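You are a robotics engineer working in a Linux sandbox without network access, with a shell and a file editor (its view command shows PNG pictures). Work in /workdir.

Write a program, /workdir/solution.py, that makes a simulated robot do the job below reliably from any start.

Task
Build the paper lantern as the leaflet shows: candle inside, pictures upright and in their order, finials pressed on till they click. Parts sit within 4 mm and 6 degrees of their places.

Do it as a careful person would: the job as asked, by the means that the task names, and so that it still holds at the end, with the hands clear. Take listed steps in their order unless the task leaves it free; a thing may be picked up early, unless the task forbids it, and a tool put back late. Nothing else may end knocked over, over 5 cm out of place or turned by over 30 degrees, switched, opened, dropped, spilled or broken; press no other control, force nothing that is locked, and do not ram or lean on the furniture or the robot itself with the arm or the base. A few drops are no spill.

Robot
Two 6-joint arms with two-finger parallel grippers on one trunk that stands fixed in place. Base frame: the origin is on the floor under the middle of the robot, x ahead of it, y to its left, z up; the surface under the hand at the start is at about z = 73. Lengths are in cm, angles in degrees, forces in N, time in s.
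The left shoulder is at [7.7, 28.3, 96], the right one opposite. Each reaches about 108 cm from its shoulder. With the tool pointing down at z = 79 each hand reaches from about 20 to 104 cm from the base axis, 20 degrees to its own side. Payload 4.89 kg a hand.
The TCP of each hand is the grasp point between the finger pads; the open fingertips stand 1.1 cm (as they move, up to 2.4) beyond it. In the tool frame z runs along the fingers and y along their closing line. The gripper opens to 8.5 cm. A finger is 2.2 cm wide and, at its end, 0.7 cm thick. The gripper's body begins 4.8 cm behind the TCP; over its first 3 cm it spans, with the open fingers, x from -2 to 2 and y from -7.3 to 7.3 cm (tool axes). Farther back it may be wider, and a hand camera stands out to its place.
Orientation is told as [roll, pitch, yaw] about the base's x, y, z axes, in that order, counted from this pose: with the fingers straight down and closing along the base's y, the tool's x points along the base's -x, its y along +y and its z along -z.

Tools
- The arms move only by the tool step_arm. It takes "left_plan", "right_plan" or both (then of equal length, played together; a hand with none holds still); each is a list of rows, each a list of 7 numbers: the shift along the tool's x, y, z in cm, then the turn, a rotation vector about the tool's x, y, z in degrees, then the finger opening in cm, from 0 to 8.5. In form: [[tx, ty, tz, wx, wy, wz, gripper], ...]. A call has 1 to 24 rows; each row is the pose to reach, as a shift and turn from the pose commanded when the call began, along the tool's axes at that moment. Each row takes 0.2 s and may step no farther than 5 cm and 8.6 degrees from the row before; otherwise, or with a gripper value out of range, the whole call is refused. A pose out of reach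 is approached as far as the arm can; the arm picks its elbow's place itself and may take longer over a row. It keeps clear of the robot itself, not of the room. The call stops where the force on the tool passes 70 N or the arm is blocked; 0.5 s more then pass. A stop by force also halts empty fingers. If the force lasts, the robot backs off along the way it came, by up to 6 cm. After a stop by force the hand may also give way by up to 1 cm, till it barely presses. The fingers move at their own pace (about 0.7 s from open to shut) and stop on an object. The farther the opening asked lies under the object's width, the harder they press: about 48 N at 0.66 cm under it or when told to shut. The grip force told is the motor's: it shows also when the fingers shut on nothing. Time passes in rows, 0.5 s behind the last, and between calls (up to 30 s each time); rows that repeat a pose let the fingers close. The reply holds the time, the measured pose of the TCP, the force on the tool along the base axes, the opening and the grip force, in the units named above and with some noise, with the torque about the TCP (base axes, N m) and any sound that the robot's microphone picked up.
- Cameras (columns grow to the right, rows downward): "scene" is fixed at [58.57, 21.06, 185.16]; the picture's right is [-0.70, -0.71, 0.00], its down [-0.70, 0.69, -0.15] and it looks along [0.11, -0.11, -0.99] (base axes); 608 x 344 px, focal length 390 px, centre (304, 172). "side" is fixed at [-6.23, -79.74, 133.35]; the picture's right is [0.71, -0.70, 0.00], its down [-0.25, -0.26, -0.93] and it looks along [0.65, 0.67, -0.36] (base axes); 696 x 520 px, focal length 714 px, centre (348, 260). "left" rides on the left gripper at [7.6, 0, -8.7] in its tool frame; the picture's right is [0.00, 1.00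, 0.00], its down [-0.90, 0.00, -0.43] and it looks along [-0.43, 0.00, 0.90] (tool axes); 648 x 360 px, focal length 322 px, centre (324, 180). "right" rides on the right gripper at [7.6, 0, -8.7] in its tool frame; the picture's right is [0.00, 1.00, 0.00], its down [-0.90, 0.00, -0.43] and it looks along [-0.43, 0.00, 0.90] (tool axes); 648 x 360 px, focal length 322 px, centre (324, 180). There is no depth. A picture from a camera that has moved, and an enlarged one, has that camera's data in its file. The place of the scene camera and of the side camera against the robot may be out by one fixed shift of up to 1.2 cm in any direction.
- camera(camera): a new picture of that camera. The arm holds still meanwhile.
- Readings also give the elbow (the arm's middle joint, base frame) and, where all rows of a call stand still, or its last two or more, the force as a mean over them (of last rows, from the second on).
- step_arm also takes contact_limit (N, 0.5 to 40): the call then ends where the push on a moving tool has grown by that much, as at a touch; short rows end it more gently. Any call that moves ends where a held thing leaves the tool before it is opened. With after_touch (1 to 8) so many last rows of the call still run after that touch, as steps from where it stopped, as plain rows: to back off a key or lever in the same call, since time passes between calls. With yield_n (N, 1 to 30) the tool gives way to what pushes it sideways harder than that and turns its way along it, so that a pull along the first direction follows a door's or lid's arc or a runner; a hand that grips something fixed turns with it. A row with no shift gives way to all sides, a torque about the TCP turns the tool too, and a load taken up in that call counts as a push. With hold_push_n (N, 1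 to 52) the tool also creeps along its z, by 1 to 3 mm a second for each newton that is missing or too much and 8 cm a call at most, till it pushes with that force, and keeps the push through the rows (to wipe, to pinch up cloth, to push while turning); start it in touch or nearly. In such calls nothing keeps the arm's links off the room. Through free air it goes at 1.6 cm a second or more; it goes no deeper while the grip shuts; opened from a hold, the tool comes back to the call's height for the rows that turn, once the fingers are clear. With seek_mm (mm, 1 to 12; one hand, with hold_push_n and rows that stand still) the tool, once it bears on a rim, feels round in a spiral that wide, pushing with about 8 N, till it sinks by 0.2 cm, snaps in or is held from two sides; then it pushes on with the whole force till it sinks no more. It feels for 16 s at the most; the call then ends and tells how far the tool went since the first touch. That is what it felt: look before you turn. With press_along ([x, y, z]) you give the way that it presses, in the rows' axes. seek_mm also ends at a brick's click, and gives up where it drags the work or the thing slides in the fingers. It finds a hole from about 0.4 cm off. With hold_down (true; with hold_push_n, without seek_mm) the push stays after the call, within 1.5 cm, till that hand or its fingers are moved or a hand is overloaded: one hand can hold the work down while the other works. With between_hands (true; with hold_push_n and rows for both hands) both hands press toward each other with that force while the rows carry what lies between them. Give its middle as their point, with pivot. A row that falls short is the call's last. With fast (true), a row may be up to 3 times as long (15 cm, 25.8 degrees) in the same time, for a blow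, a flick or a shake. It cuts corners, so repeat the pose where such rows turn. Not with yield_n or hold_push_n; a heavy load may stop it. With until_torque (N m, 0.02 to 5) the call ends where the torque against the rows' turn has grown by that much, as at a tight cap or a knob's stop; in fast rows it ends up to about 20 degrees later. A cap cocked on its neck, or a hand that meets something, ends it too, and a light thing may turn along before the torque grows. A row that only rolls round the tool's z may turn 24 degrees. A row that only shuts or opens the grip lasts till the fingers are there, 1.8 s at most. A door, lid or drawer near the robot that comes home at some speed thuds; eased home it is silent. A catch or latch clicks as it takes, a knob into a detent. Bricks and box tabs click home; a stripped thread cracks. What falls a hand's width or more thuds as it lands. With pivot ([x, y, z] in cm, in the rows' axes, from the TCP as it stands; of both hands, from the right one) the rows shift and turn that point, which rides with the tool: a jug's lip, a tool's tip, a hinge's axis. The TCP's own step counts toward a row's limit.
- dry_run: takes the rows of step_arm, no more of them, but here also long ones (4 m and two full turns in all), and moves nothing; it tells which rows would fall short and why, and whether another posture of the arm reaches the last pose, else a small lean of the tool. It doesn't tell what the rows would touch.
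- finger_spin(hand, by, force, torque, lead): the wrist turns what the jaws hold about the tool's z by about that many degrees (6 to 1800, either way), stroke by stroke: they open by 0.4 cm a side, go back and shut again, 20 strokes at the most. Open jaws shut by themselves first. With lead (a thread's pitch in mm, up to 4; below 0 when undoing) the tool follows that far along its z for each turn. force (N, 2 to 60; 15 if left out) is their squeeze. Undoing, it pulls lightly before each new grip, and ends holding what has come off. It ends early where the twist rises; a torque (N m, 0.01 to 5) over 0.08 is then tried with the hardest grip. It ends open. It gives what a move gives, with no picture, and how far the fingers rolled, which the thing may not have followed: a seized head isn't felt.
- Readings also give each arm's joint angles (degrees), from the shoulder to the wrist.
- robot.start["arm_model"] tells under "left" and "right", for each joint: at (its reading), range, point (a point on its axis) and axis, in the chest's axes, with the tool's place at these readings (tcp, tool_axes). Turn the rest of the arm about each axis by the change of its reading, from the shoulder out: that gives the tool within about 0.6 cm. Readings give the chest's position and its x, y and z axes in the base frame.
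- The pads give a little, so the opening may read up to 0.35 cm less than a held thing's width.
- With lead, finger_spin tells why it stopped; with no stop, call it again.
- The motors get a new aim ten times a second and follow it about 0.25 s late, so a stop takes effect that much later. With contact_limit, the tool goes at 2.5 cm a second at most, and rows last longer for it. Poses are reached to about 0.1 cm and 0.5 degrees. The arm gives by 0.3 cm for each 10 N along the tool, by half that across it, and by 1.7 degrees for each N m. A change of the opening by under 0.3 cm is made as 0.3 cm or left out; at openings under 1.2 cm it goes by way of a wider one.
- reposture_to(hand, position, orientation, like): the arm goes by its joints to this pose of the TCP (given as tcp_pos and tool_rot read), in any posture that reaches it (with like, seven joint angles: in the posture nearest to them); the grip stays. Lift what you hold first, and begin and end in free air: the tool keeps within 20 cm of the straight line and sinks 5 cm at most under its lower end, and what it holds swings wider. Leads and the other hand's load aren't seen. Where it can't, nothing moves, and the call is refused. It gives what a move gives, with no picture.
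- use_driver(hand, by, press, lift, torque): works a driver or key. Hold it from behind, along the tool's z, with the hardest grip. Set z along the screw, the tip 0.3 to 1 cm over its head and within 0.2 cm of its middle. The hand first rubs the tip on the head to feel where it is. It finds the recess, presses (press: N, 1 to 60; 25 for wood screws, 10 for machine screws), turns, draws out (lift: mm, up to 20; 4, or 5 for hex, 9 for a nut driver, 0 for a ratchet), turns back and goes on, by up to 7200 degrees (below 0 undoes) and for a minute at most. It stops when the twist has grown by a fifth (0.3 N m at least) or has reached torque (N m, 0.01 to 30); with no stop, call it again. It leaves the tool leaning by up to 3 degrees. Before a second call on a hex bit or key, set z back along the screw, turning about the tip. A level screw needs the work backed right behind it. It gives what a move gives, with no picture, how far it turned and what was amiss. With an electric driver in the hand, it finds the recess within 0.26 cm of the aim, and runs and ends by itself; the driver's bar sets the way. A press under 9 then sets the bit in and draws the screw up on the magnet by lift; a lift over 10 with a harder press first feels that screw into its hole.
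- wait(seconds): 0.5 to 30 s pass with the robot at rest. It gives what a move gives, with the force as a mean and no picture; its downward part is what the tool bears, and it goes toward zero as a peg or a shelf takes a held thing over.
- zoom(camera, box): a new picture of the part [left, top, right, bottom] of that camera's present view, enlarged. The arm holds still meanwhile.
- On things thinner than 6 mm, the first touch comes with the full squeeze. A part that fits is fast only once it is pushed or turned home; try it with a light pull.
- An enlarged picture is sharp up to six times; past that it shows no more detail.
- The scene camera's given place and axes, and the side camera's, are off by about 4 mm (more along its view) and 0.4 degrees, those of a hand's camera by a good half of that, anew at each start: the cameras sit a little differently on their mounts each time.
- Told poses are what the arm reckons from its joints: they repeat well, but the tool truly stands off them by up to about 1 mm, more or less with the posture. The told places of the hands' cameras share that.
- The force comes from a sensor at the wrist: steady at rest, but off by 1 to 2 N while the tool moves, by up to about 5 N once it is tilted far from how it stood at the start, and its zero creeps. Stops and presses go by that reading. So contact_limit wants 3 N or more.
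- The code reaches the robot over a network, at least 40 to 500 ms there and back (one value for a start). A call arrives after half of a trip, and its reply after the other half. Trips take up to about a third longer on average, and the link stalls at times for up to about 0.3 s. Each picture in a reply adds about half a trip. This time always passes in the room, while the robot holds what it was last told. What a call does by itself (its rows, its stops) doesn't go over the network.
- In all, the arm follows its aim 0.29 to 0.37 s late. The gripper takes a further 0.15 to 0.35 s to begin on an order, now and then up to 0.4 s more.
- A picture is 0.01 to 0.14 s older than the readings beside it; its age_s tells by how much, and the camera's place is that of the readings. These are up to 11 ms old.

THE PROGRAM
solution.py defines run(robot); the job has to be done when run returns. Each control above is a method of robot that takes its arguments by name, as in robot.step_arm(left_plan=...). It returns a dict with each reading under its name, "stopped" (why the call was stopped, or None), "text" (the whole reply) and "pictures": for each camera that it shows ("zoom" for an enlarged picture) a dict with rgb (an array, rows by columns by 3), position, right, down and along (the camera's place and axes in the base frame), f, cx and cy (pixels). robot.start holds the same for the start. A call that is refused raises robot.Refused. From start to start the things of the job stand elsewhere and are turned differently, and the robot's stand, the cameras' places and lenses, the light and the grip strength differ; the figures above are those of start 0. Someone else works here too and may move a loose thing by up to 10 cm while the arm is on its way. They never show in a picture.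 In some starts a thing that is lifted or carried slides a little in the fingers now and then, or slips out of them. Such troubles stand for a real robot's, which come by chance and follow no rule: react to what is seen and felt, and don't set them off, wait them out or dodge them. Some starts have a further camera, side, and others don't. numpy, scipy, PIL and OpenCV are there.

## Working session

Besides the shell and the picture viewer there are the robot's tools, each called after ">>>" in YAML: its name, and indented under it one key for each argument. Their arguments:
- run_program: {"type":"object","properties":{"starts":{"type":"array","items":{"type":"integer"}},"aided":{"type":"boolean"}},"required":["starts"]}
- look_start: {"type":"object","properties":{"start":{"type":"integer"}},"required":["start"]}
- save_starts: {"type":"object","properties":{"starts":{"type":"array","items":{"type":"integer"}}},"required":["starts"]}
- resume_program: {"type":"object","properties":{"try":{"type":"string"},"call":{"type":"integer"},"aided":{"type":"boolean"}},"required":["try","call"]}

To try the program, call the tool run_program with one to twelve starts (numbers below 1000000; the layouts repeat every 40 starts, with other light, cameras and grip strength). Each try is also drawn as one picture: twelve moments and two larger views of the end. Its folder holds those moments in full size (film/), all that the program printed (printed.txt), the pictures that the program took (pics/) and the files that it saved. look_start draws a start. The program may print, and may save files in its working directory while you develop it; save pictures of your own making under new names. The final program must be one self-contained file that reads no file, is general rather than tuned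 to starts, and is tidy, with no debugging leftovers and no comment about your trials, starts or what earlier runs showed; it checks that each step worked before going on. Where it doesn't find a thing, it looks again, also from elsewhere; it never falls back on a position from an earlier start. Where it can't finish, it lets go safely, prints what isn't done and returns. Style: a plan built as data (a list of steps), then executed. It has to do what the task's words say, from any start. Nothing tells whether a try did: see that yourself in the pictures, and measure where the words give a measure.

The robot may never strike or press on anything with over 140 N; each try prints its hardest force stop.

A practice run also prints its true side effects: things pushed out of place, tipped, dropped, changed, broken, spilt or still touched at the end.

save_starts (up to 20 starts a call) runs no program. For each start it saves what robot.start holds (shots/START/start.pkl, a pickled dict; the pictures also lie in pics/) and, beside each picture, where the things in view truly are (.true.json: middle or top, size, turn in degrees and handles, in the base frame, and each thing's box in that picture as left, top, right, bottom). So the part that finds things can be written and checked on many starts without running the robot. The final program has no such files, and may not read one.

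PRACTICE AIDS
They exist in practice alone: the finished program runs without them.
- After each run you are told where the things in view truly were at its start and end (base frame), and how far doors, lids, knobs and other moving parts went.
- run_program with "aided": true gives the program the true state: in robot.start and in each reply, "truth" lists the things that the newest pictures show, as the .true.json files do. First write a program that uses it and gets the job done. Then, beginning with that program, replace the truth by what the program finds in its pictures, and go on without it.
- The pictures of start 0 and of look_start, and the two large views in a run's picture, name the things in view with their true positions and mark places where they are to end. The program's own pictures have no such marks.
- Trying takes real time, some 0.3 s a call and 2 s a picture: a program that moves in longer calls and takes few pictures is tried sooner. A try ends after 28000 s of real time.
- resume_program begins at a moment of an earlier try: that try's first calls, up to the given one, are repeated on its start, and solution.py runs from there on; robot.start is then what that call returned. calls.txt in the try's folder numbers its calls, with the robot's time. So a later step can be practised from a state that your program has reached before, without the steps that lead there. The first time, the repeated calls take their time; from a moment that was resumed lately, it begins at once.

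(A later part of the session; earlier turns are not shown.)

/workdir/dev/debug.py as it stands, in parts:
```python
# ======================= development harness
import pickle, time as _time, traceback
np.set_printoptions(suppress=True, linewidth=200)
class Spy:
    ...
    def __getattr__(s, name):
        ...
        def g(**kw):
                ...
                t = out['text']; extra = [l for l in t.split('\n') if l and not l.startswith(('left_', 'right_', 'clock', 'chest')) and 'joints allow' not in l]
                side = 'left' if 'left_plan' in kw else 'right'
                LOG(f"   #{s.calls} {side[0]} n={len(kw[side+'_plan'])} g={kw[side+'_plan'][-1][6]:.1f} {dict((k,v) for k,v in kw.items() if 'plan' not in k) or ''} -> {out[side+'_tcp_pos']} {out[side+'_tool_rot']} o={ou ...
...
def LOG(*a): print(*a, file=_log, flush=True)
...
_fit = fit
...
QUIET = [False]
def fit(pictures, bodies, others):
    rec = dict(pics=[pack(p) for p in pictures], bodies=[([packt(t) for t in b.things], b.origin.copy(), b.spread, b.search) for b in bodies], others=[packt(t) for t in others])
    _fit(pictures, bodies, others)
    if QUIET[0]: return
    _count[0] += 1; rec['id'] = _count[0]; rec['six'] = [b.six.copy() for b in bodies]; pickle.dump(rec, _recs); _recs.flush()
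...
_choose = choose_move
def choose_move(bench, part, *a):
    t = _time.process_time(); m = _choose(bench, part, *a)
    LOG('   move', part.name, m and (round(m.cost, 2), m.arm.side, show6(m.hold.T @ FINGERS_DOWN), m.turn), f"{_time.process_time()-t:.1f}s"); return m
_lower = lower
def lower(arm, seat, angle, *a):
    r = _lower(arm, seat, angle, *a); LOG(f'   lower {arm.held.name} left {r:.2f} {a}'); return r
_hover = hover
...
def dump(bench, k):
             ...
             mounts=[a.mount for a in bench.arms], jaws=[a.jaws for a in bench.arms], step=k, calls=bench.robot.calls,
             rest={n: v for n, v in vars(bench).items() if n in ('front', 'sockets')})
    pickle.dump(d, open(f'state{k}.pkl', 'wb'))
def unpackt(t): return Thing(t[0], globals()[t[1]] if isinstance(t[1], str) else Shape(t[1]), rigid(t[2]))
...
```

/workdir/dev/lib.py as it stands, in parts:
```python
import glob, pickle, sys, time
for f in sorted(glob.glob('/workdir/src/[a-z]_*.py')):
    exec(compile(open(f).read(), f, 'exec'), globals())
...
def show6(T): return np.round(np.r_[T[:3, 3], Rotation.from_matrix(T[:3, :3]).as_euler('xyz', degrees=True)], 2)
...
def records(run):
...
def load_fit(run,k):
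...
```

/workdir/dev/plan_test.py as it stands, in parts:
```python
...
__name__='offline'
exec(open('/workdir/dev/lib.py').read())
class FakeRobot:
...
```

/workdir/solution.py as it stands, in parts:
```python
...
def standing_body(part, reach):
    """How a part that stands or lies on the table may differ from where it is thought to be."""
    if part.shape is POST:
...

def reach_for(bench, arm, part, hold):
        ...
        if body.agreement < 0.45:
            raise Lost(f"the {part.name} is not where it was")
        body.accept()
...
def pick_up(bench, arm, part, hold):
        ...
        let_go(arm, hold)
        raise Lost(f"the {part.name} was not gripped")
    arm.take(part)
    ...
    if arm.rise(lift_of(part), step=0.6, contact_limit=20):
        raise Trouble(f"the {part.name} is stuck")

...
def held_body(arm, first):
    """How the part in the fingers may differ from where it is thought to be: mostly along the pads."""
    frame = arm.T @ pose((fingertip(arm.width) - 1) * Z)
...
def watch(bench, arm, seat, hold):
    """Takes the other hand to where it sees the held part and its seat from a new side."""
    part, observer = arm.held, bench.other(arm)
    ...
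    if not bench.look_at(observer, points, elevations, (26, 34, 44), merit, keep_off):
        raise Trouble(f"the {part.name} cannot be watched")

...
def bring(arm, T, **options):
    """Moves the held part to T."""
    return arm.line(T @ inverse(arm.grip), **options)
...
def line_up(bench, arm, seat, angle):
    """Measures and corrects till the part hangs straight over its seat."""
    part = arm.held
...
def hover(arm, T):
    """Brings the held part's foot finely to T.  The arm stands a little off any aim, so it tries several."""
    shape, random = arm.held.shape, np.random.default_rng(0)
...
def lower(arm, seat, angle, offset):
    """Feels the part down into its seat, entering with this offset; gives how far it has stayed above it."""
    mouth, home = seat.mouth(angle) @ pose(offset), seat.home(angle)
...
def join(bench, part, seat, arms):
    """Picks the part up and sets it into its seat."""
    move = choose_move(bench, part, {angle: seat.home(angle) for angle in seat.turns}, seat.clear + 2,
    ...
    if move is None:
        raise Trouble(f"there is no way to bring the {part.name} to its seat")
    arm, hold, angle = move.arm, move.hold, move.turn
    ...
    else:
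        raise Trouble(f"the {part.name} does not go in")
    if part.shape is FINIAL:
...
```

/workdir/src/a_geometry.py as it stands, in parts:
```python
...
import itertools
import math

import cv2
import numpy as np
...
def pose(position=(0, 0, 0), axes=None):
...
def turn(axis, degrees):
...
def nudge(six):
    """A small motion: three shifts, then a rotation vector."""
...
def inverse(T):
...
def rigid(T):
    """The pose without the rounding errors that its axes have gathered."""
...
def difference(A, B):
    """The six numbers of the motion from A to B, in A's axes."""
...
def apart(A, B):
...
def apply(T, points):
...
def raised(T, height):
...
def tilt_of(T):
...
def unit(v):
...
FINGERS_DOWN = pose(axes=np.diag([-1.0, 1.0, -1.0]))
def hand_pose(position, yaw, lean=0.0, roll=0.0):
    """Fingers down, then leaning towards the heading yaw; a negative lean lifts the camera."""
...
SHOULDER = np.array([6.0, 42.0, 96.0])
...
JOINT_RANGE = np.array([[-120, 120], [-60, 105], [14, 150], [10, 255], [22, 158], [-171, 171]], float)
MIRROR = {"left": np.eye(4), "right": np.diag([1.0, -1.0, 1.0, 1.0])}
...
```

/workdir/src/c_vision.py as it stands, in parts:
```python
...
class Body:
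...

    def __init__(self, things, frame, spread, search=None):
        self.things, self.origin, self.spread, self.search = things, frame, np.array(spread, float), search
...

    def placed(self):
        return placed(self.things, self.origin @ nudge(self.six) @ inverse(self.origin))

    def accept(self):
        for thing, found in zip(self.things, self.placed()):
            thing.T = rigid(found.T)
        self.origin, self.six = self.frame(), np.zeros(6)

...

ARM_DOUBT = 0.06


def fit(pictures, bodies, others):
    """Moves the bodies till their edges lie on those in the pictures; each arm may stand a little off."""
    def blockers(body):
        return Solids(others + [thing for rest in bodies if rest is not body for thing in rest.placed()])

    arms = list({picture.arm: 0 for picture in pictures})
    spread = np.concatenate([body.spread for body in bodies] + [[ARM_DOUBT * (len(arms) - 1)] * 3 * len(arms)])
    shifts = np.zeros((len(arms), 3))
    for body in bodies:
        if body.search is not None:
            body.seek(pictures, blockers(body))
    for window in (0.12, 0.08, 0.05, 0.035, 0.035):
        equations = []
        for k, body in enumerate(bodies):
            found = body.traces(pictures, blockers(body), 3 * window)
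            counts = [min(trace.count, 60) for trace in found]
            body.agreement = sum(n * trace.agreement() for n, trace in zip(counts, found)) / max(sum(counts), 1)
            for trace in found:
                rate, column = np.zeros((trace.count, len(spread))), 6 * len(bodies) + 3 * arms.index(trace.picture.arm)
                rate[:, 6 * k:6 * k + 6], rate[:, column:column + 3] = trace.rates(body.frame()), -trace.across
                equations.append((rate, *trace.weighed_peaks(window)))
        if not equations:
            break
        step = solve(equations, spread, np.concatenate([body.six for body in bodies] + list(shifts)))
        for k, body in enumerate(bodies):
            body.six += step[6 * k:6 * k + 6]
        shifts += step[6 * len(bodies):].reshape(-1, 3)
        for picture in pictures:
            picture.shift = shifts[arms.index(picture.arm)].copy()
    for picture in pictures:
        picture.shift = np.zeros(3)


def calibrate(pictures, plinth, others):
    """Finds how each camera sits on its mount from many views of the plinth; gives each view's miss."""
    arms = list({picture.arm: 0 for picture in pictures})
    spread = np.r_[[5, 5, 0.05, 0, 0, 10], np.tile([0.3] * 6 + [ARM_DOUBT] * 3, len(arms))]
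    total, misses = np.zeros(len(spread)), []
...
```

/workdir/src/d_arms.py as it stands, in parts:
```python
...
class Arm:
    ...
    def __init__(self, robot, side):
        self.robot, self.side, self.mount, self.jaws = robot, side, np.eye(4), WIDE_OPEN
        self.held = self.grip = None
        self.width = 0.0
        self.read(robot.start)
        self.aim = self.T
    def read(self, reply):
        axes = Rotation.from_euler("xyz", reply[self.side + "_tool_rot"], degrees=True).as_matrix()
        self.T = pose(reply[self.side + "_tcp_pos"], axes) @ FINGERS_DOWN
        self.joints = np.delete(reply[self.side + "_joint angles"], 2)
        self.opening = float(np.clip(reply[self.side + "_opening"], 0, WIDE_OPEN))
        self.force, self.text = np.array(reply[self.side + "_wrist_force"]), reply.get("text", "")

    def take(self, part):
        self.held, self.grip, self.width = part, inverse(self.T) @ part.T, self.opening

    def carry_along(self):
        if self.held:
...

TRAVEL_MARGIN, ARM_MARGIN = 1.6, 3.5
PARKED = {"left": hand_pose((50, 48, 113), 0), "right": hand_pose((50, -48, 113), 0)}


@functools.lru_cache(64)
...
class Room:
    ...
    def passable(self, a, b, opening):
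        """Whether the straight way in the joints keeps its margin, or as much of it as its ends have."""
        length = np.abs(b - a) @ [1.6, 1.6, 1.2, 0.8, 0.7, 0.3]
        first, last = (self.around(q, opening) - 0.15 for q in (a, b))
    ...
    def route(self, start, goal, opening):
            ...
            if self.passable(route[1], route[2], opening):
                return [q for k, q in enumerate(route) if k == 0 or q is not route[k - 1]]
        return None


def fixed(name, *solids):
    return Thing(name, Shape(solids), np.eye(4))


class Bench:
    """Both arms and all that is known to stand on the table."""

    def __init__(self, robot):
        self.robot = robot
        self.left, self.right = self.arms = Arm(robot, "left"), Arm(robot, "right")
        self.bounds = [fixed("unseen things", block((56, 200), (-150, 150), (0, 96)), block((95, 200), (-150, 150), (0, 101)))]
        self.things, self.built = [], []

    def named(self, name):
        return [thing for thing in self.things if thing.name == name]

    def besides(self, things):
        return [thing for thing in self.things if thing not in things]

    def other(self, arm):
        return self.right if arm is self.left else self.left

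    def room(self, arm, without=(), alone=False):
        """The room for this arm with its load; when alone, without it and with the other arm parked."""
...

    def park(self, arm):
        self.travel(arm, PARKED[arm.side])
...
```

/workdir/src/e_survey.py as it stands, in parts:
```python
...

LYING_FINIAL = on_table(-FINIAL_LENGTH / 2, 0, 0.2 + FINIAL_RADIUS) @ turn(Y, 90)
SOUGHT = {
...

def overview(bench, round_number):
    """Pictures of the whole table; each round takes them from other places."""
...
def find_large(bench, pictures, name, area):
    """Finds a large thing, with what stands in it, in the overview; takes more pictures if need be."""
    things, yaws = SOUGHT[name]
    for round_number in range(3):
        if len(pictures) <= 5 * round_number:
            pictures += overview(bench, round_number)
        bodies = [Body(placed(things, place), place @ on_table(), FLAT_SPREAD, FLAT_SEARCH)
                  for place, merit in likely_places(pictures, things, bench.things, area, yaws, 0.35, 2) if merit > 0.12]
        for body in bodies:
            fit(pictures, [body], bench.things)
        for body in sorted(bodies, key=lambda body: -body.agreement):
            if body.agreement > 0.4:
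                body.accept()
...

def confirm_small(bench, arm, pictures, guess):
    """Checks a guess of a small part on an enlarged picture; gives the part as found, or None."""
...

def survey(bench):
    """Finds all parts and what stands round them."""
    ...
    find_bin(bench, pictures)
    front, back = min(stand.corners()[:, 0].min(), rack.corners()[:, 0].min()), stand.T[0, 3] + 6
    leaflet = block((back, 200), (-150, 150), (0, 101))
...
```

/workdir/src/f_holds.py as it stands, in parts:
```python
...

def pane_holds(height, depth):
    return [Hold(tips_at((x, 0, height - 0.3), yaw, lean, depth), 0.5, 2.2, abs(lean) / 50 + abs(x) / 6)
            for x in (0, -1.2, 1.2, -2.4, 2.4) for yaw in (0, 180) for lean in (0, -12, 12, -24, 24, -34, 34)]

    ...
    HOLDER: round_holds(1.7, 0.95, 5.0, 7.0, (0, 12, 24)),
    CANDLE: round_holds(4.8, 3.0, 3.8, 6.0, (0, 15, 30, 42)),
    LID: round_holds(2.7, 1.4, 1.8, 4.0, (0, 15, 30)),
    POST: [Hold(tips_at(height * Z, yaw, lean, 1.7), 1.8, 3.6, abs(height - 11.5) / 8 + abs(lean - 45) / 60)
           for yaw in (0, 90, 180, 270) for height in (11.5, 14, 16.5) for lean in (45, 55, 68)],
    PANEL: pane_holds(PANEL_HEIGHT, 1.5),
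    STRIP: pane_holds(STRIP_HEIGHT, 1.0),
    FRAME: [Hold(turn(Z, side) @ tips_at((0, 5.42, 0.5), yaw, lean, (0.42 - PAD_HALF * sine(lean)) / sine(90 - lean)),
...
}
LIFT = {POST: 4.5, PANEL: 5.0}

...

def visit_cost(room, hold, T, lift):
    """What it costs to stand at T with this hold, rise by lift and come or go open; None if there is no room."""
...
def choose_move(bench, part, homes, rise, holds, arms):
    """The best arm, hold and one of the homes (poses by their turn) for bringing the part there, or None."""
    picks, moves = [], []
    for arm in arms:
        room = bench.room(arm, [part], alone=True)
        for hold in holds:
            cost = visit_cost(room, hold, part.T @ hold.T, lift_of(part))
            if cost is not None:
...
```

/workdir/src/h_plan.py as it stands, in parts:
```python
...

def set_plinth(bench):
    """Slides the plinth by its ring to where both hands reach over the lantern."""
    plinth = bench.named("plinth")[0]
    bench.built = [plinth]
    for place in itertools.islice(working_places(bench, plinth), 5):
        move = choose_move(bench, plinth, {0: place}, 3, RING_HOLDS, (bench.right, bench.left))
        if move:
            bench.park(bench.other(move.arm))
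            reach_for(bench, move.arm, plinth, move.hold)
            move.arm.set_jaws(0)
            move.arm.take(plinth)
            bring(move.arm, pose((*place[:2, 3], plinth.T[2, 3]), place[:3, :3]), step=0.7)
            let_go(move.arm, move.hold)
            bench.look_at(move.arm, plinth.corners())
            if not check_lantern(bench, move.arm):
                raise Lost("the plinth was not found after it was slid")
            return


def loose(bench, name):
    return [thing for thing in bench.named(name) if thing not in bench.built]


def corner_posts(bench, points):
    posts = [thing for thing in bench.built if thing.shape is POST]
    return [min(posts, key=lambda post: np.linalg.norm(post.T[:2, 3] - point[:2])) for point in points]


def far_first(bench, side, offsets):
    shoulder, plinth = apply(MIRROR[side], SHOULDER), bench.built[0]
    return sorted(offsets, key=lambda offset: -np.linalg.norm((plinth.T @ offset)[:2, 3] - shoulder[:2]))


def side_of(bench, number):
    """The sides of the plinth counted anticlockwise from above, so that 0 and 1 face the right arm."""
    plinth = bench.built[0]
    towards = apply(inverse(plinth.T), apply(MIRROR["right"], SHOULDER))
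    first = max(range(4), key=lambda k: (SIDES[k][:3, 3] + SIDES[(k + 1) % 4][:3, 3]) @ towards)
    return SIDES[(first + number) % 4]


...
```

```bash
cd /workdir; python - <<'EOF'
def sub(f,a,b):
    s=open(f).read(); assert a in s,(f,a); open(f,'w').write(s.replace(a,b,1))
def cut(f,a,b,new):
    s=open(f).read(); i=s.index(a); j=s.index(b,i) if b else len(s); open(f,'w').write(s[:i]+new+s[j:])
c='src/c_vision.py'
cut(c,'ARM_DOUBT = 0.06','def calibrate','''ARM_DOUBT = 0.06


def fit(pictures, bodies, others):
    """Moves the bodies till their edges lie on those in the pictures.

    The first picture's arm sets the scale of places; the other arm may stand a little off it.
    """
    own = [picture for picture in pictures if picture.arm is pictures[0].arm]
    foreign = [picture for picture in pictures if picture not in own]
    spread, shift = np.concatenate([body.spread for body in bodies] + [[2 * ARM_DOUBT] * 3]), np.zeros(3)

    def blockers(body):
        return others + [thing for rest in bodies if rest is not body for thing in rest.placed()]

    def equation(k, trace, window, moved):
        rate = np.zeros((trace.count, len(spread)))
        rate[:, 6 * k:6 * k + 6] = trace.rates(bodies[k].frame())
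        rate[:, -3:] = -trace.across * (trace.picture in foreign)
        offset, weight = trace.weighed_peaks(window)
        return rate, offset + rate[:, 6 * k:6 * k + 6] @ moved, weight

    def advance(equations):
        if equations:
            step = solve(equations, spread, np.concatenate([body.six for body in bodies] + [shift]))
            for k, body in enumerate(bodies):
                body.six += step[6 * k:6 * k + 6]
            shift[:] += step[-3:]
            for picture in foreign:
                picture.shift = shift

    for body in bodies:
        body.seek(pictures, Solids(blockers(body)))
    equations = []
    for (k, body), group in itertools.product(enumerate(bodies), (own, foreign) if foreign else ()):
        alone = Body(body.placed(), body.frame(), body.spread + (0.1, 0.1, 0.1, 0, 0, 0), (0.25, 0.25, 0.2, 0, 0, 0))
        fit(group, [alone], blockers(body))
        if alone.agreement > 0.5:
            equations += [equation(k, trace, 0.04, alone.six) for trace in alone.traces(group, Solids(blockers(body)), 0.12)]
    advance(equations)
    for window in (0.12, 0.08, 0.05, 0.035, 0.035)[bool(equations):]:
        equations = []
        for k, body in enumerate(bodies):
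            found = body.traces(pictures, Solids(blockers(body)), 3 * window)
            counts = [min(trace.count, 60) for trace in found]
            body.agreement = sum(n * trace.agreement() for n, trace in zip(counts, found)) / max(sum(counts), 1)
            equations += [equation(k, trace, window, np.zeros(6)) for trace in found]
        advance(equations)
    for picture in foreign:
        picture.shift = np.zeros(3)


''')
sub(c,"def __init__(self, things, frame, spread, search=None):","def __init__(self, things, frame, spread, search):")
EOF
cat > dev/t8.py <<'EOF'
"""refit the recorded joint measurements with the rigid lantern"""
exec(open('/workdir/dev/lib.py').read())
def skeleton(things): return [t for t in things if t.shape in (PLINTH,POST,FRAME)]
for run in sys.argv[1:]:
  R=[r for r in records(run) if r['id']]
  for r in R:
    if len(r['bodies'])<2 or len(r['pics'])<2: continue
    pics,bodies,others,_=load_fit(run,r['id'])
    part=bodies[0].things[0]; guides=[t for b in bodies[1:] for t in b.things]
    allt=others+guides; pl=[t for t in allt if t.shape is PLINTH][0]
    for t in allt:
        if t.shape is POST and np.linalg.norm(t.T[:2,3]-pl.T[:2,3])<9:
            c=min(CORNERS,key=lambda c:np.linalg.norm(apply(inverse(pl.T),t.T[:3,3])[:2]-c)); t.T=pl.T@pose((*c,DECK-TENON))
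    sk=guides if part.shape is CANDLE else [t for t in skeleton(allt) if np.linalg.norm(t.T[:2,3]-pl.T[:2,3])<9]
    L=Body(sk,sk[0].T if part.shape is CANDLE else pl.T,(0.4,0.4,0.08,0.05,0.05,1),(0.4,0.4,0.1,0,0,1))
    t0=time.process_time(); fit(pics,[bodies[0],L],[t for t in allt if t not in sk]); dt=time.process_time()-t0
    P=bodies[0].placed()[0]; B=L.placed()[sk.index(pl)] if pl in sk else L.placed()[0]
    print(run[4:],r['id'],part.name[:6],f'{bodies[0].agreement:.2f} {L.agreement:.2f}',np.round(L.six,2),show6(inverse(B.T)@P.T),f'{dt:.1f}s')
EOF
python dev/t8.py 014_start31 | sed 's/  */ /g' | tail -16;  python dev/t8.py 014_start6 | sed 's/  */ /g' | head -42
```

```text
start31 61 post 0.86 0.85 [-0.06 -0.13 -0.01 -0. -0. 0.13] [-5.69 -5.48 4.81 -0.4 -0.21 -0.59] 1.2s
start31 62 post 0.99 0.93 [-0.06 -0.15 0.01 -0.01 -0. -0. ] [-5.44 -5.38 3.42 -0.12 0.19 -0.25] 0.7s
start31 63 post 0.89 0.85 [-0.02 -0.16 0.02 0. -0. 0. ] [-5.41 -5.31 3.43 0.49 0.28 -0.48] 1.2s
start31 64 post 0.99 0.93 [-0.04 -0.2 0.02 -0.01 -0. -0. ] [-5.42 -5.3 3.41 0.27 -0.14 0.04] 0.7s
start31 65 post 0.89 0.85 [-0.07 -0.21 0.01 -0. 0. 0.02] [-5.38 -5.25 3.39 0.22 -0.06 0.02] 1.2s
start31 66 post 0.99 0.93 [-0.06 -0.2 0.02 -0.01 -0. 0.01] [-5.38 -5.24 3.39 0.28 -0.07 0.1 ] 0.7s
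start31 67 post 0.90 0.85 [-0.03 -0.21 0.02 -0. 0. 0.05] [-5.51 -5.26 3.43 0.27 -0.02 -0.1 ] 1.2s
start31 68 post 0.99 0.93 [-0.04 -0.16 0.02 -0.01 -0. 0.01] [-5.43 -5.32 3.42 0.34 -0.11 0.02] 0.7s
start31 69 post 0.88 0.84 [-0.07 -0.22 0.01 -0.01 0. 0.01] [-5.42 -5.32 3.4 0.28 -0.05 0.03] 1.2s
start31 70 post 0.99 0.93 [-0.06 -0.2 0.02 -0.01 -0. -0.01] [-5.42 -5.32 3.4 0.34 -0.1 0.06] 0.7s
start31 71 post 0.90 0.84 [-0.03 -0.19 0.02 -0. 0. 0.02] [-5.39 -5.31 3.37 0.27 0.02 -0.09] 1.2s
start31 72 post 0.99 0.93 [-0.05 -0.2 0.03 -0.01 -0. -0.02] [-5.39 -5.31 3.37 0.32 -0.09 -0.03] 0.7s
start31 73 post 0.88 0.85 [-0.06 -0.21 0.01 -0. 0. 0.02] [-5.54 -5.3 3.44 -0.18 0.31 -0.13] 1.2s
start31 74 post 0.99 0.93 [-0.03 -0.19 0.03 -0.01 -0. 0. ] [-5.46 -5.36 3.43 -0.11 0.22 -0.05] 0.7s
start31 75 post 0.89 0.85 [-0.03 -0.2 0.02 -0. 0. 0.02] [-5.41 -5.15 3.43 0.21 0.01 -0.11] 1.2s
start31 76 post 0.99 0.93 [-0.05 -0.19 0.02 -0.01 -0. 0.01] [-5.4 -5.29 3.42 0.28 -0.03 -0. ] 0.7s
start6 41 holder 0.93 1.00 [ 0.04 -0. -0.01 -0. 0.02 -0.29] [ 0.01 -0.01 5.57 -1.48 0.34 -59.46] 0.5s
start6 42 holder 0.91 1.00 [ 0.06 0.08 0.07 -0. 0.01 -0.17] [ -0.01 -0.12 4.13 -0.44 -0.41 -59.38] 0.4s
start6 46 candle 0.92 0.99 [ 0.06 0.18 0.06 -0. 0. 0.07] [-0.19 -0.15 4.1 0.16 0.07 29.98] 0.7s
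start6 47 candle 0.99 0.97 [ 0.05 0.14 0.07 -0. 0. 0.06] [ 0.01 -0.04 2.73 -0.38 0.2 29.98] 0.4s
start6 51 post 0.94 0.96 [ 0.14 -0.02 0.03 0.01 0.01 0.14] [ 5.15 -5.53 4.86 -0.18 0.33 -0.77] 0.8s
start6 52 post 1.00 0.98 [ 0.15 0.02 0.04 0. -0. 0.06] [ 5.41 -5.58 3.53 -0.23 0.59 -0.2 ] 0.4s
start6 56 post 0.95 0.97 [ 0.07 0.06 0.01 -0.01 0.02 -0.05] [ 5.35 5.52 4.91 0.03 -0.18 0.37] 1.0s
start6 57 post 1.00 0.98 [ 0.04 0.08 0.02 0. 0. -0.06] [ 5.57 5.48 3.46 -0.02 -0.12 0.05] 0.6s
start6 61 post 0.89 0.85 [ 0.07 0.02 0.03 -0. 0.01 -0.04] [-5.67 -5.43 4.63 0.06 -0.36 0.12] 1.2s
start6 62 post 1.00 0.88 [ 0.06 0.05 0.04 0. 0. -0.06] [-5.4 -5.55 3.46 0.08 -0.22 -0.17] 0.6s
start6 66 post 0.89 0.92 [0.19 0.09 0.01 0.01 0.01 0.12] [-5.56 5.51 4.88 0.17 -0.16 -0.58] 1.3s
start6 67 post 0.97 0.99 [0.14 0.21 0.01 0. 0. 0.32] [-5.6 5.29 3.54 -0.28 0.24 -0.1 ] 0.7s
start6 71 bamboo 0.87 0.91 [ 0.12 0.21 -0.03 -0. 0. 0.1 ] [ -0.06 5.41 24.02 0.09 0.1 179.23] 1.7s
start6 72 bamboo 1.00 0.95 [ 0.12 0.17 -0.02 -0.01 0.01 0.09] [ -0.02 5.46 22.76 0.16 0.05 179.77] 1.2s
start6 76 chrysa 0.92 0.88 [ 0.13 0. -0.04 0. 0. 0.46] [ 5.51 -0.16 24.04 -0.01 -0.06 90.12] 1.7s
start6 77 chrysa 0.96 0.94 [ 0.15 0.01 -0.03 0.01 0. 0.48] [ 5.39 -0.12 22.86 0.18 -0.09 89.13] 1.2s
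start6 81 orchid 0.98 0.87 [-0.12 0.14 -0.03 -0. -0. 0.15] [-0.02 -5.52 24.01 -0.02 -0.18 -0.61] 1.5s
start6 82 orchid 0.98 0.91 [-0.09 0.16 -0.05 0. -0. 0.05] [ 0.11 -5.54 22.73 -0.12 -0.03 -0.08] 1.0s
start6 86 plum p 0.90 0.88 [-0.15 0.1 0. 0. -0.01 -0.22] [-5.38 -0.09 23.99 -0.11 0.28 89.08] 1.8s
start6 87 plum p 1.00 0.94 [-0.16 0.06 -0.03 0. -0.01 -0.22] [-5.49 -0.01 22.78 0.01 0.24 89.73] 1.2s
start6 91 strip 0.99 0.93 [-0.19 0.24 -0.06 -0. -0. -0.21] [ 0.18 5.36 23.75 0.28 0.47 -179.87] 1.1s
start6 92 strip 1.00 0.93 [-0.17 0.18 -0.03 -0. -0.01 -0.2 ] [ -0.02 5.54 22.74 -0.26 -0.17 -179.94] 1.1s
start6 96 strip 0.99 0.94 [-0.26 0.06 -0.04 0. 0. 0.56] [ 5.69 -0.1 23.58 -0.11 -0.81 89.99] 1.1s
start6 97 strip 1.00 0.93 [-0.24 0.03 -0.04 0. 0. 0.54] [ 5.48 0.04 22.76 -0.27 0.03 90.01] 1.0s
start6 101 strip 0.97 0.86 [-0.17 0.08 -0.04 -0. -0. -0.09] [ 0.12 -5.6 24.02 -0.85 -0.11 -0.7 ] 1.1s
start6 102 strip 0.99 0.87 [-0.15 0.07 -0.04 -0. -0.01 -0.12] [ 0.04 -5.5 22.74 0. -0.05 -0.15] 1.0s
start6 106 strip 0.96 0.86 [-0.29 0.15 -0.01 0. -0. -0.32] [-5.36 0.01 23.98 0.37 -0.12 90.23] 1.2s
start6 107 strip 0.97 0.88 [-0.27 0.1 -0.02 0. -0. -0.33] [-5.34 -0.01 22.62 0.01 0.11 88.37] 1.2s
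start6 108 strip 0.98 0.86 [-0.27 0.13 -0.03 0. -0. -0.3 ] [-5.28 -0.04 22.55 0.19 0.06 87.91] 1.3s
start6 109 strip 0.96 0.87 [-0.27 0.13 -0.03 0. -0. -0.31] [-5.29 -0.03 22.56 0.28 0.07 87.88] 1.1s
start6 110 strip 0.98 0.87 [-0.26 0.1 -0.03 0. -0. -0.31] [-5.29 -0.07 22.62 0.1 0.28 87.81] 1.2s
start6 111 strip 0.96 0.88 [-0.26 0.09 -0.03 0. -0. -0.32] [-5.28 -0.07 22.63 0.15 0.28 87.76] 1.2s
start6 112 strip 0.97 0.88 [-0.29 0.12 -0.02 0. -0. -0.31] [-5.34 -0.03 22.6 0.39 -0.22 87.59] 1.2s
start6 113 strip 0.99 0.88 [-0.29 0.11 -0.02 0. -0. -0.34] [-5.3 -0.07 22.59 0.28 0.03 88.31] 1.1s
start6 114 strip 0.97 0.88 [-0.27 0.12 -0.02 0. -0. -0.35] [-5.24 -0.03 22.62 0.32 0. 88.31] 1.2s
start6 115 strip 0.96 0.89 [-0.27 0.12 -0.02 0. -0. -0.36] [-5.24 -0.03 22.62 0.39 -0.02 88.32] 1.1s
start6 116 strip 0.98 0.87 [-0.27 0.1 -0.03 0. -0. -0.32] [-5.21 -0.02 22.61 -0.16 0.47 88.29] 1.2s
start6 117 strip 0.99 0.89 [-0.27 0.11 -0.03 0. -0. -0.34] [-5.3 -0.07 22.61 0.22 0.21 88.28] 1.1s
start6 118 strip 0.96 0.86 [-0.26 0.12 -0.03 0. -0. -0.32] [-5.34 -0.19 22.59 -0.31 0.16 87.91] 1.2s
start6 119 strip 0.98 0.88 [-0.27 0.12 -0.02 0. -0. -0.35] [-5.37 -0.05 22.61 -0.1 -0.21 88.41] 1.2s
start6 120 strip 0.96 0.87 [-0.28 0.12 -0.02 0. -0. -0.33] [-5.49 0.03 22.55 0.08 0.29 88.07] 1.3s
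start6 121 strip 0.97 0.88 [-0.27 0.13 -0.02 0. -0. -0.35] [-5.33 -0.09 22.65 0.13 0.19 88.4 ] 1.1s
```

```bash
cd /workdir; cat > dev/ed.py <<'EOF'
def sub(f,a,b):
    s=open(f).read(); assert a in s,(f,a); open(f,'w').write(s.replace(a,b,1))
def cut(f,a,b,new):
    s=open(f).read(); i=s.index(a); j=s.index(b,i) if b else len(s); open(f,'w').write(s[:i]+new+s[j:])
A,B,C,D,E,F,G,H=['/workdir/src/'+n for n in 'a_geometry.py b_shapes.py c_vision.py d_arms.py e_survey.py f_holds.py g_joining.py h_plan.py'.split()]
EOF
python - <<'EOF'
exec(open('dev/ed.py').read())
# ---- vision
sub(C,'''    def accept(self):
        for thing, found in zip(self.things, self.placed()):
            thing.T = rigid(found.T)
''','''    def motion(self):
        return self.origin @ nudge(self.six) @ inverse(self.origin)

    def placed(self):
        return placed(self.things, self.motion())

    def accept(self, riders=()):
        """Moves the things, and those that ride on them, to where the fit has found them."""
        for thing in {*self.things, *riders}:
            thing.T = rigid(self.motion() @ thing.T)
''')
sub(C,'''    def placed(self):
        return placed(self.things, self.origin @ nudge(self.six) @ inverse(self.origin))

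''','')
# ---- arms
sub(D,'''        self.held = self.grip = None
        self.width = 0.0
''','''        self.held = self.grip = self.source = None
        self.width, self.snapped = 0.0, False
''')
sub(D,'''        self.force, self.text = np.array(reply[self.side + "_wrist_force"]), reply.get("text", "")
''','''        self.snapped |= bool(re.search(r"heard:.*(snap|click)", reply.get("text", "")))
''')
sub(A,"import math\n","import math\nimport re\n")
sub(D,'''        self.held, self.grip, self.width = part, inverse(self.T) @ part.T, self.opening
''','''        self.held, self.grip, self.width = part, inverse(self.T) @ part.T, self.opening
        self.source, self.snapped = part.T, False
''')
sub(D,'''                return [q for k, q in enumerate(route) if k == 0 or q is not route[k - 1]]
        return None
''','''                return [q for k, q in enumerate(route) if k == 0 or q is not route[k - 1]]
        return None

    def detour(self, start, goal, opening):
        """A clear way found by growing ways from both ends at random till they meet, or None."""
        random, trees = np.random.default_rng(0), ([[start]], [[goal]])
        for k in range(1500):
            mine, theirs = trees[k % 2], trees[1 - k % 2]
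            way = mine[random.integers(len(mine))]
            q = way[-1] + random.uniform() * (random.normal(size=6) * [9, 12, 16, 20, 14, 25] + 0.3 * (theirs[0][0] - way[-1]))
            q = np.clip(q, JOINT_RANGE[:, 0] + 3, JOINT_RANGE[:, 1] - 3)
            if self.around(q, opening) > 0.6 * TRAVEL_MARGIN and self.passable(way[-1], q, opening):
                mine.append(way + [q])
                other = min(theirs, key=lambda other: np.abs(other[-1] - q) @ JOINT_LEVERS)
                if self.passable(q, other[-1], opening):
                    return self.shortened((mine[-1] + other[::-1])[::-1 if k % 2 else 1], opening)
        return None

    def shortened(self, route, opening):
        for k in range(len(route) - 1, 1, -1):
            if self.passable(route[0], route[k], opening):
                return route[:1] + self.shortened(route[k:], opening)
        return route[:1] + self.shortened(route[1:], opening) if len(route) > 2 else route
''')
sub(D,"length = np.abs(b - a) @ [1.6, 1.6, 1.2, 0.8, 0.7, 0.3]","length = np.abs(b - a) @ JOINT_LEVERS")
sub(D,"TRAVEL_MARGIN, ARM_MARGIN = 1.6, 3.5\n","TRAVEL_MARGIN, ARM_MARGIN = 1.6, 3.5\nJOINT_LEVERS = np.array([1.6, 1.6, 1.2, 0.8, 0.7, 0.3])\nSAG = {POST: 3.5}\n")
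cut(D,"    def room(self, arm, without","    def park(",'''    def loose(self, name):
        return [thing for thing in self.named(name) if thing not in self.built]

    def room(self, arm, without=(), alone=False):
        """The room for this arm with its load; when alone, without it and with the other arm parked."""
        other, load = self.other(arm), None
        if arm.held and not alone:
            balls = arm.held.shape.balls
            load = moved_balls(arm.grip, np.vstack([balls, balls - [0, 0, SAG.get(arm.held.shape, 0), 0]]))
        return Room(arm.side, self.bounds + self.besides([arm.held, *without]),
                    other.balls(PARKED[other.side] if alone else None), load)

    def travel(self, arm, T, jaws=None):
        """Takes the hand to T by a clear way."""
        goal, other = joints_for(arm.side, T), self.other(arm)
        if goal is None:
            raise Trouble(f"the {arm.side} hand does not reach its goal")
        for _ in range(3):
            if apart(arm.T, T)[0] < 0.4 and apart(arm.T, T)[1] < 1.5:
                return
            room, opening = self.room(arm), max(arm.opening, jaws or 0)
            in_the_way = ball_gap(arm.balls(T), other.balls()) < ARM_MARGIN
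            route = None if in_the_way else room.route(arm.joints, goal, opening)
            if route is None and not other.held and T is not PARKED[arm.side] and apart(other.T, PARKED[other.side])[0] > 2:
                self.park(other)
                continue
            route = route or room.detour(arm.joints, goal, opening)
            if route is None:
                break
            arm.follow(route, jaws)
        if apart(arm.T, T)[0] > 1.0:
            raise Trouble(f"the {arm.side} hand has no clear way")

''')
EOF
cat > src/g_joining.py <<'EOF'


# ---------------------------------------------------------------- picking up and setting down

def standing_body(part, reach):
    """How a part that stands or lies on the table may differ from where it is thought to be."""
    if part.shape is POST and tilt_of(part.T) < 10:
        return Body([part], part.T, (0.4, 0.4, 0.05, 1, 1, 2), (reach / 2, reach / 2, 0, 0, 0, 3))
    if part.shape in (PANEL, STRIP) and tilt_of(part.T) < 10:
        return Body([part], part.T, (0.5, 0.3, 0.05, 1.5, 0, 1.5), (reach, reach / 2, 0, 0, 0, 2))
    lying = 10 < tilt_of(part.T) < 170
    twist = 20 if part.shape is FINIAL and lying else 4 if lying or part.shape in (FRAME, PLINTH) else 0
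    return Body([part], pose(part.middle()), (1, 1, 0.05, 0, 0, twist), (reach, reach, 0, 0, 0, twist))


def look_again(bench, arm, part, reach=0.8):
    """Corrects the part's place from where the hand stands; tells whether the part is there."""
    body = standing_body(part, reach)
    fit([bench.picture(arm, part.corners(), 1.5)], [body], bench.besides([part]))
    if body.agreement > 0.5:
        body.accept()
    return body.agreement > 0.5


def reach_for(bench, arm, part, hold):
    """Brings the open hand round the part, with a look on the way and one on arrival."""
    for _ in range(3):
        T = part.T @ hold.T
        bench.travel(arm, hold.backed_off(T), min(WIDE_OPEN, hold.opening + 2.5))
        if not look_again(bench, arm, part):
            raise Lost(f"the {part.name} is not where it was")
        if apart(T, part.T @ hold.T)[0] < 0.6:
            break
    T = part.T @ hold.T
    arm.line(hold.backed_off(T), hold.opening, settle=2)
    if arm.line(T, step=0.4, contact_limit=7) or not look_again(bench, arm, part) or apart(T, part.T @ hold.T)[0] > 0.6:
        arm.line(hold.backed_off(T), step=1.5)
        raise Lost(f"the {part.name} is not between the fingers")


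def grip(bench, arm, part, hold):
    bench.park(bench.other(arm))
    reach_for(bench, arm, part, hold)
    arm.set_jaws(0)
    if abs(arm.opening - hold.width + 0.1) > 0.4:
        let_go(arm, hold)
        raise Lost(f"the {part.name} was not gripped")
    arm.take(part)
    arm.grip[1, 3] -= apply(arm.grip, hold.T[:3, 3])[1]


def pick_up(bench, arm, part, hold):
    lift = lift_for(bench, part)
    grip(bench, arm, part, hold)
    for _ in range(3):
        if arm.rise(arm.source[2, 3] + lift - part.T[2, 3], step=0.5, contact_limit=15) is None:
            return
    raise Trouble(f"the {part.name} is stuck")


def let_go(arm, hold):
    arm.held = None
    arm.set_jaws(hold.opening)
    arm.line(hold.backed_off(arm.aim), step=1.5, settle=0)


def bring(arm, T, **options):
    """Moves the held part to T."""
    return arm.line(T @ inverse(arm.grip), **options)


def put_down(bench, arm, T, hold):
    """Carries the held part to a resting place and leaves it there."""
    part = arm.held
    bench.travel(arm, raised(T, lift_for(bench, Thing(part.name, part.shape, T), part)) @ inverse(arm.grip))
    bring(arm, raised(T, -0.3), step=0.25, settle=0, contact_limit=4)
    let_go(arm, hold)
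    part.T = T


# ---------------------------------------------------------------- seats

ANY_TURN, QUARTER_TURNS, HALF_TURNS = range(0, 360, 15), (0, 90, 180, 270), (0, 180)


class Seat:
    """Where a part belongs on a base.

    The part meets its guides at the height entry above its home, and is free of all round it
    at the height clear.
    """

    def __init__(self, base, offset, turns, entry, clear=None):
        self.base, self.offset, self.turns, self.entry, self.clear = base, offset, turns, entry, clear or entry

    def home(self, angle=0):
        return self.base.T @ self.offset @ turn(Z, angle)

    def homes(self):
        return {angle: self.home(angle) for angle in self.turns}

    def nearest_turn(self, part):
        relative = inverse(self.home()) @ part.T
        angle = math.degrees(math.atan2(relative[1, 0] - relative[0, 1], relative[0, 0] + relative[1, 1]))
        return angle if self.turns is ANY_TURN else round(angle / self.turns[1]) * self.turns[1]

    def above(self, part, height):
        """The pose of the part this high over its home."""
        return raised(self.home(self.nearest_turn(part)), height)

    def approach(self, part):
        """The height at which a carried part arrives."""
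        return self.clear + 1.8 + SAG.get(part.shape, 0)


def lantern_body(bench, reach):
    """The pieces of the lantern that have next to no play."""
    plinth = bench.built[0]
    firm = [thing for thing in bench.built if thing.shape in (PLINTH, POST, FRAME)]
    return Body(firm, plinth.T, (0.5, 0.5, 0.08, 0, 0, 1.5), (reach, reach, 0.1, 0, 0, 3 * reach))


# ---------------------------------------------------------------- measuring a held part

def held_body(arm, wide, slide=0.0):
    """How the part in the fingers may differ from where it is thought to be: mostly along the pads."""
    frame = arm.T @ pose((fingertip(arm.width) - 1) * Z)
    search = (0.7, 0.15, 0.9, 1, 8, 1) if wide else (0.3, 0.05, 0.3, 0, 2, 0)
    if arm.held.shape in (FRAME, FINIAL):
        search = np.add(search, (0, 0, 0, 3, 0, 3))
    return Body(placed([arm.held], pose(-slide * Z)), frame, (0.5, 0.1, 0.5, 1.5, 5, 1.5), search)


def meeting_points(part, seat):
    """The part's foot, and the mouth of the seat that it is to enter."""
    corners = part.shape.corners
    foot = np.c_[corners[:, :2], np.minimum(corners[:, 2], 2.5)]
    return np.vstack([apply(part.T, foot), apply(seat.above(part, seat.entry), foot[:4])])


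def watch(bench, arm, seat, hold):
    """Takes the other hand to where it sees the held part and its seat from a new side."""
    part, observer = arm.held, bench.other(arm)
    points = meeting_points(part, seat)
    own, present = (unit(points.mean(0) - (each.T @ CAMERA)[:3, 3]) for each in (arm, observer))
    down = seat.above(part, 0) @ inverse(arm.grip)
    keep_off = np.vstack([arm.balls(down), arm.balls(hold.backed_off(down))])
    watching = apart(observer.T, PARKED[observer.side])[0] > 2

    def merit(sight):
        crosswise = abs(cross(unit(own * (X + Y)), unit(sight * (X + Y)))[2])
        return 2 * min(crosswise, 0.8) - abs(sight[2]) / 2 - watching * (sight @ present > 0.93)

    elevations = (14, 22, 32) if part.shape is FRAME else (22, 34, 48)
    if not (bench.look_at(observer, points, elevations, (26, 34, 44), merit, keep_off) or watching
            or bench.look_at(observer, points, (10, 28, 40, 56), (22, 30, 52, 64), merit, keep_off)):
        raise Trouble(f"the {part.name} cannot be watched")


def measure(bench, arm, seat, wide):
    """Finds the held part and its seat in both hands' pictures; tells for each whether it was made out."""
    part, observer = arm.held, bench.other(arm)
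    points = meeting_points(part, seat)
    pictures = [bench.picture(each, points, 2.5 if wide else 1.3) for each in (arm, observer)]
    if wide and part.shape in (POST, PANEL, CANDLE):
        pictures.append(bench.picture(observer, np.vstack([points, part.corners()]), 1.5))
    if seat.base is bench.built[0]:
        guide, riders = lantern_body(bench, 0.8 if wide else 0.3), bench.built
    else:
        guide, riders = standing_body(seat.base, 0.8 if wide else 0.3), []
    held, others = held_body(arm, wide), bench.besides([part] + guide.things)
    fit(pictures, [held, guide], others)
    for slide in (1.2, 2.4, 3.6) if wide else ():
        if held.agreement < 0.8:
            lower_down = held_body(arm, wide, slide)
            fit(pictures, [lower_down, guide], others)
            held = max(held, lower_down, key=lambda body: body.agreement)
    if held.agreement > 0.55:
        part.T = rigid(held.placed()[0].T)
        arm.grip = inverse(arm.T) @ part.T
    if guide.agreement > 0.55:
        guide.accept(riders)
    return held.agreement > (0.55 if wide else 0.78), guide.agreement > 0.55


def line_up(bench, arm, seat, hold):
    """Measures and corrects till the part hangs straight over its seat."""
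    part, wide, misses = arm.held, True, 0
    for _ in range(9):
        part_seen, seat_seen = measure(bench, arm, seat, wide)
        target = seat.above(part, seat.clear + 0.5)
        shift, angle = apart(part.T, target)
        if part_seen and seat_seen:
            if shift < 0.3 and angle < 1.5:
                return
            over = raised(target, max(part.T[2, 3] - target[2, 3], 0))
            if shift > 1 and part.T[2, 3] < target[2, 3]:
                arm.rise(target[2, 3] - part.T[2, 3], step=1)
            if apart(part.T, over)[0] > 0.6:
                bring(arm, over, step=0.5, settle=0, contact_limit=6)
            bring(arm, target, step=0.5, settle=0, contact_limit=6)
        elif wide:
            misses += 1
            if misses == 3:
                break
            if not seat_seen:
                find_lantern(bench, bench.other(arm))
            bench.travel(arm, seat.above(part, seat.approach(part)) @ inverse(arm.grip))
            watch(bench, arm, seat, hold)
        wide = not (part_seen and seat_seen)
    raise Trouble(f"the {part.name} could not be lined up with its seat")


# ---------------------------------------------------------------- joining

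def hover(arm, T):
    """Brings the held part's foot finely to T.  The arm stands a little off any aim, so it tries several."""
    shape, random = arm.held.shape, np.random.default_rng(0)
    foot = shape.corners[:4] * (X + Y)
    allowed = np.array((0.07, 0.04) if shape in (PANEL, STRIP) else (0.05, 0.05))
    aim = T
    for attempt in range(10):
        sway = nudge((attempt > 1) * random.uniform(-1, 1, 6) * (0, 0, 0, 0.5, 0.5, 0))
        bring(arm, aim @ sway, step=0.4, settle=0)
        miss = (apply(inverse(T) @ arm.held.T, foot) - foot)[:, :2]
        if np.all(np.abs(miss) < allowed * (1 + 0.08 * attempt)):
            return
        aim = aim @ nudge(-0.7 * difference(T, arm.held.T) * (1, 1, 0, 0, 0, 1))


def lower(arm, seat, offset):
    """Feels the part down into its seat, entering with this offset; gives how far it has stayed above it."""
    part = arm.held
    home = seat.above(part, 0)
    mouth = raised(home, seat.entry) @ pose(offset)
    if part.T[2, 3] < mouth[2, 3] + 0.7 or not bring(arm, raised(mouth, 0.4), step=0.4, settle=0, contact_limit=4):
        hover(arm, raised(mouth, 0.4))
        hand = inverse(raised(mouth, part.T[2, 3] - mouth[2, 3])) @ arm.aim
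        stages = [(raised(mouth, -min(0.6, seat.entry / 2)), 0.08, 8), (raised(home, 0.45), 0.4, 10),
                  (raised(home, -0.3), 0.08, 7)]
        for T, step, limit in stages:
            if part.T[2, 3] - T[2, 3] > 0.25 and arm.line(T @ hand, step=step, settle=0, contact_limit=limit):
                break
    return part.T[2, 3] - home[2, 3]


ENTRY_OFFSETS = [(0, 0, 0), (0, 0, 0), (0, 0.08, 0), (0, -0.08, 0), (0, 0, 0), (0.1, 0, 0), (-0.1, 0, 0),
                 (0, 0, 0), (0, 0.16, 0), (0, -0.16, 0)]
SNAP_FORCE = 48


def push_down(arm, force):
    arm.play([arm.aim] * 8, hold_push_n=force, press_along=list(map(float, -arm.T[2, :3])))


def join(bench, part, seat, move):
    """Picks the part up and sets it into its seat."""
    arm, hold = move.arm, move.hold
    pick_up(bench, arm, part, hold)
    bench.travel(arm, raised(seat.home(move.turn), seat.approach(part)) @ inverse(arm.grip))
    for attempt, offset in enumerate(ENTRY_OFFSETS):
        if attempt != 1 and not any(offset):
            watch(bench, arm, seat, hold)
        line_up(bench, arm, seat, hold)
        left = lower(arm, seat, offset)
        if left < (0.7 if part.shape is FINIAL else 0.3):
            break
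        arm.rise(seat.clear + 0.5 - left, step=0.6)
    else:
        raise Trouble(f"the {part.name} does not go in")
    if part.shape is FINIAL and not arm.snapped:
        push_down(arm, SNAP_FORCE)
    let_go(arm, hold)
    if not is_seated(bench, part, seat):
        raise Lost(f"the {part.name} has not stayed in its seat")


def is_seated(bench, part, seat):
    """Looks whether the part is at home in its seat, and books it if so."""
    guess = Thing(part.name, part.shape, seat.above(part, 0))
    for arm in sorted(bench.arms, key=lambda arm: -np.linalg.norm(arm.T[:3, 3] - guess.middle())) * 2:
        camera = arm.T @ CAMERA
        if unit(guess.middle() - camera[:3, 3]) @ camera[:3, 2] < 0.85 and not bench.look_at(arm, guess.corners(), (35, 50, 65)):
            continue
        body = Body([guess], guess.T, (0.3, 0.3, 0.3, 1, 1, 1), (0.25, 0.25, 0.5, 0, 0, 0))
        fit([bench.picture(arm, guess.corners(), 1.5)], [body], bench.besides([part]))
        if body.agreement > 0.5 and np.linalg.norm(body.six[:3]) < 0.4:
            part.T = guess.T
            bench.built.append(part)
            return True
        bench.park(arm)
    return False


def press_home(bench, part):
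    """Presses on the part's top with shut fingers till it snaps; tells whether it did."""
    top = apply(part.T, part.shape.corners[4:].mean(0))
    for arm, yaw in itertools.product(bench.arms, (0, 45, -45, 90, -90)):
        T = hand_pose(top + (fingertip(0) + 0.6) * Z, yaw)
        if min(bench.room(arm, alone=True).at(raised(T, height), 0) for height in (0, 4)) > 0:
            bench.park(bench.other(arm))
            bench.travel(arm, raised(T, 4), 0)
            arm.snapped = False
            arm.line(raised(T, -1.2), step=0.2, settle=0, contact_limit=4)
            push_down(arm, 52)
            arm.line(raised(T, 4), step=1.5)
            return arm.snapped
    return False


# ---------------------------------------------------------------- when a part is not as planned

def free_spots(bench, part, arm):
    """Places on the table or a tray with room round them for the part, the nearest to the arm first."""
    size = np.linalg.norm(part.shape.corners - part.shape.middle, axis=1).max() + 3.5
    disc = np.array([(x, y, 0.75, 0.3) for x, y in itertools.product(np.arange(-size, size, 0.8), repeat=2)
                     if math.hypot(x, y) < size])
    around, (x, y, _) = Solids(bench.besides([part])), apply(MIRROR[arm.side], SHOULDER)
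    spots = [on_table(*spot) for spot in itertools.product(np.arange(bench.front + size, bench.back - size, 3.0),
                                                           np.arange(-50, 70, 4.0))]
    spots.sort(key=lambda spot: math.hypot(spot[0, 3] - x, spot[1, 3] - y) + 0.5 * apart(spot, part.T)[0])
    return (spot for spot in spots if around.gap(moved_balls(spot, disc)) > 0)


def lay_elsewhere(bench, part, seat, arms):
    """Lays a part that cannot go straight to its seat so that it can be taken anew."""
    source = part.T
    for spot in itertools.islice(free_spots(bench, part, arms[0]), 0, 24, 3):
        stops = []
        for rest, yaw in itertools.product(RESTS[part.shape], range(0, 360, 30)):
            part.T = spot @ turn(Z, yaw) @ rest
            set_down(bench, part)
            onward = choose_move(bench, part, seat.homes(), seat.approach(part), HOLDS[part.shape], arms)
            if onward:
                stops.append((onward.cost, part.T))
        part.T, stops = source, [T for _, T in sorted(stops, key=lambda stop: stop[0])]
        for some in (stops[:3], stops[3:]):
            move = choose_move(bench, part, dict(enumerate(some)), 4, HOLDS[part.shape] + LAYING_HOLDS.get(part.shape, []), arms)
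            if move:
                pick_up(bench, move.arm, part, move.hold)
                return put_down(bench, move.arm, some[move.turn], move.hold)
    raise Trouble(f"there is no way to bring the {part.name} to its seat")


def install(bench, name, seat, arms):
    """Brings a loose part of this name into the seat; gives the part and the arm that did it."""
    for _ in range(6):
        moves = [(choose_move(bench, part, seat.homes(), seat.approach(part), HOLDS[part.shape], arms), part)
                 for part in bench.loose(name)]
        move, part = min(moves, key=lambda pair: pair[0].cost if pair[0] else math.inf)
        try:
            if move is None:
                lay_elsewhere(bench, part, seat, arms)
                continue
            join(bench, part, seat, move)
        except Lost as lost:
            print(f"{lost}: looking for it")
            for arm in bench.arms:
                arm.set_jaws(max(arm.opening, 2.5))
            if np.linalg.norm((part.T - seat.home())[:2, 3]) > 2 or not is_seated(bench, part, seat):
                find_again(bench, part)
                continue
        return part, move.arm
    raise Trouble(f"the {name} keeps getting away")
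EOF
python - <<'EOF'
exec(open('/workdir/dev/ed.py').read())
cut(F,"LIFT = {POST","def visit_cost",'''LAYING_HOLDS = {
    FINIAL: [Hold(turn(Z, spin) @ pose((0, 0, 0.95)) @ turn(Y, 90) @ tips_at((0, 0, 0), yaw, 0, depth), 1.8, opening,
                  abs(spin % 180) / 200 + (4 - opening) / 2 + 0.75 - depth)
             for spin in (0, 20, -20, 180, 200, 160) for yaw in (0, 180) for opening in (4.0, 2.9) for depth in (0.7, 0.3)]
    + [Hold(turn(Z, spin) @ pose((0, 0, 1.2)) @ turn(Y, 90) @ tips_at((0, 0, 0), yaw, 0, depth), FINIAL_LENGTH, 3.8, 2 - depth)
       for spin in (0, 180) for yaw in (90, 270) for depth in (0.7, 0.3)],
}


def lift_for(bench, part, *without):
    """How far the part has to rise till it is free of what it stands in."""
    solids = Solids(bench.besides([part, *without]))
    balls = moved_balls(part.T, part.shape.balls)
    return SAG.get(part.shape, 0) + next((height for height in range(4, 24) if solids.gap(balls + [0, 0, height, 0]) > 1), 4)


''')
sub(F,'''    picks, moves = [], []
''','''    picks, moves, lift = [], [], lift_for(bench, part)
''')
sub(F,"part.T @ hold.T, lift_of(part))","part.T @ hold.T, lift)")
sub(F,'''def pane_holds(height, depth):
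    return [Hold(tips_at((x, 0, height - 0.3), yaw, lean, depth), 0.5, 2.2, abs(lean) / 50 + abs(x) / 6)
            for x in (0, -1.2, 1.2, -2.4, 2.4) for yaw in (0, 180) for lean in (0, -12, 12, -24, 24, -34, 34)]''',
'''def pane_holds(height, depths):
    return [Hold(tips_at((x, 0, height - 0.3), yaw, lean, depth), 0.5, 2.2, abs(lean) / 50 + abs(x) / 6 + (depths[0] - depth) / 2)
            for x in (0, -1.2, 1.2, -2.4, 2.4) for yaw in (0, 180) for lean in (0, -12, 12, -24, 24, -34, 34) for depth in depths]''')
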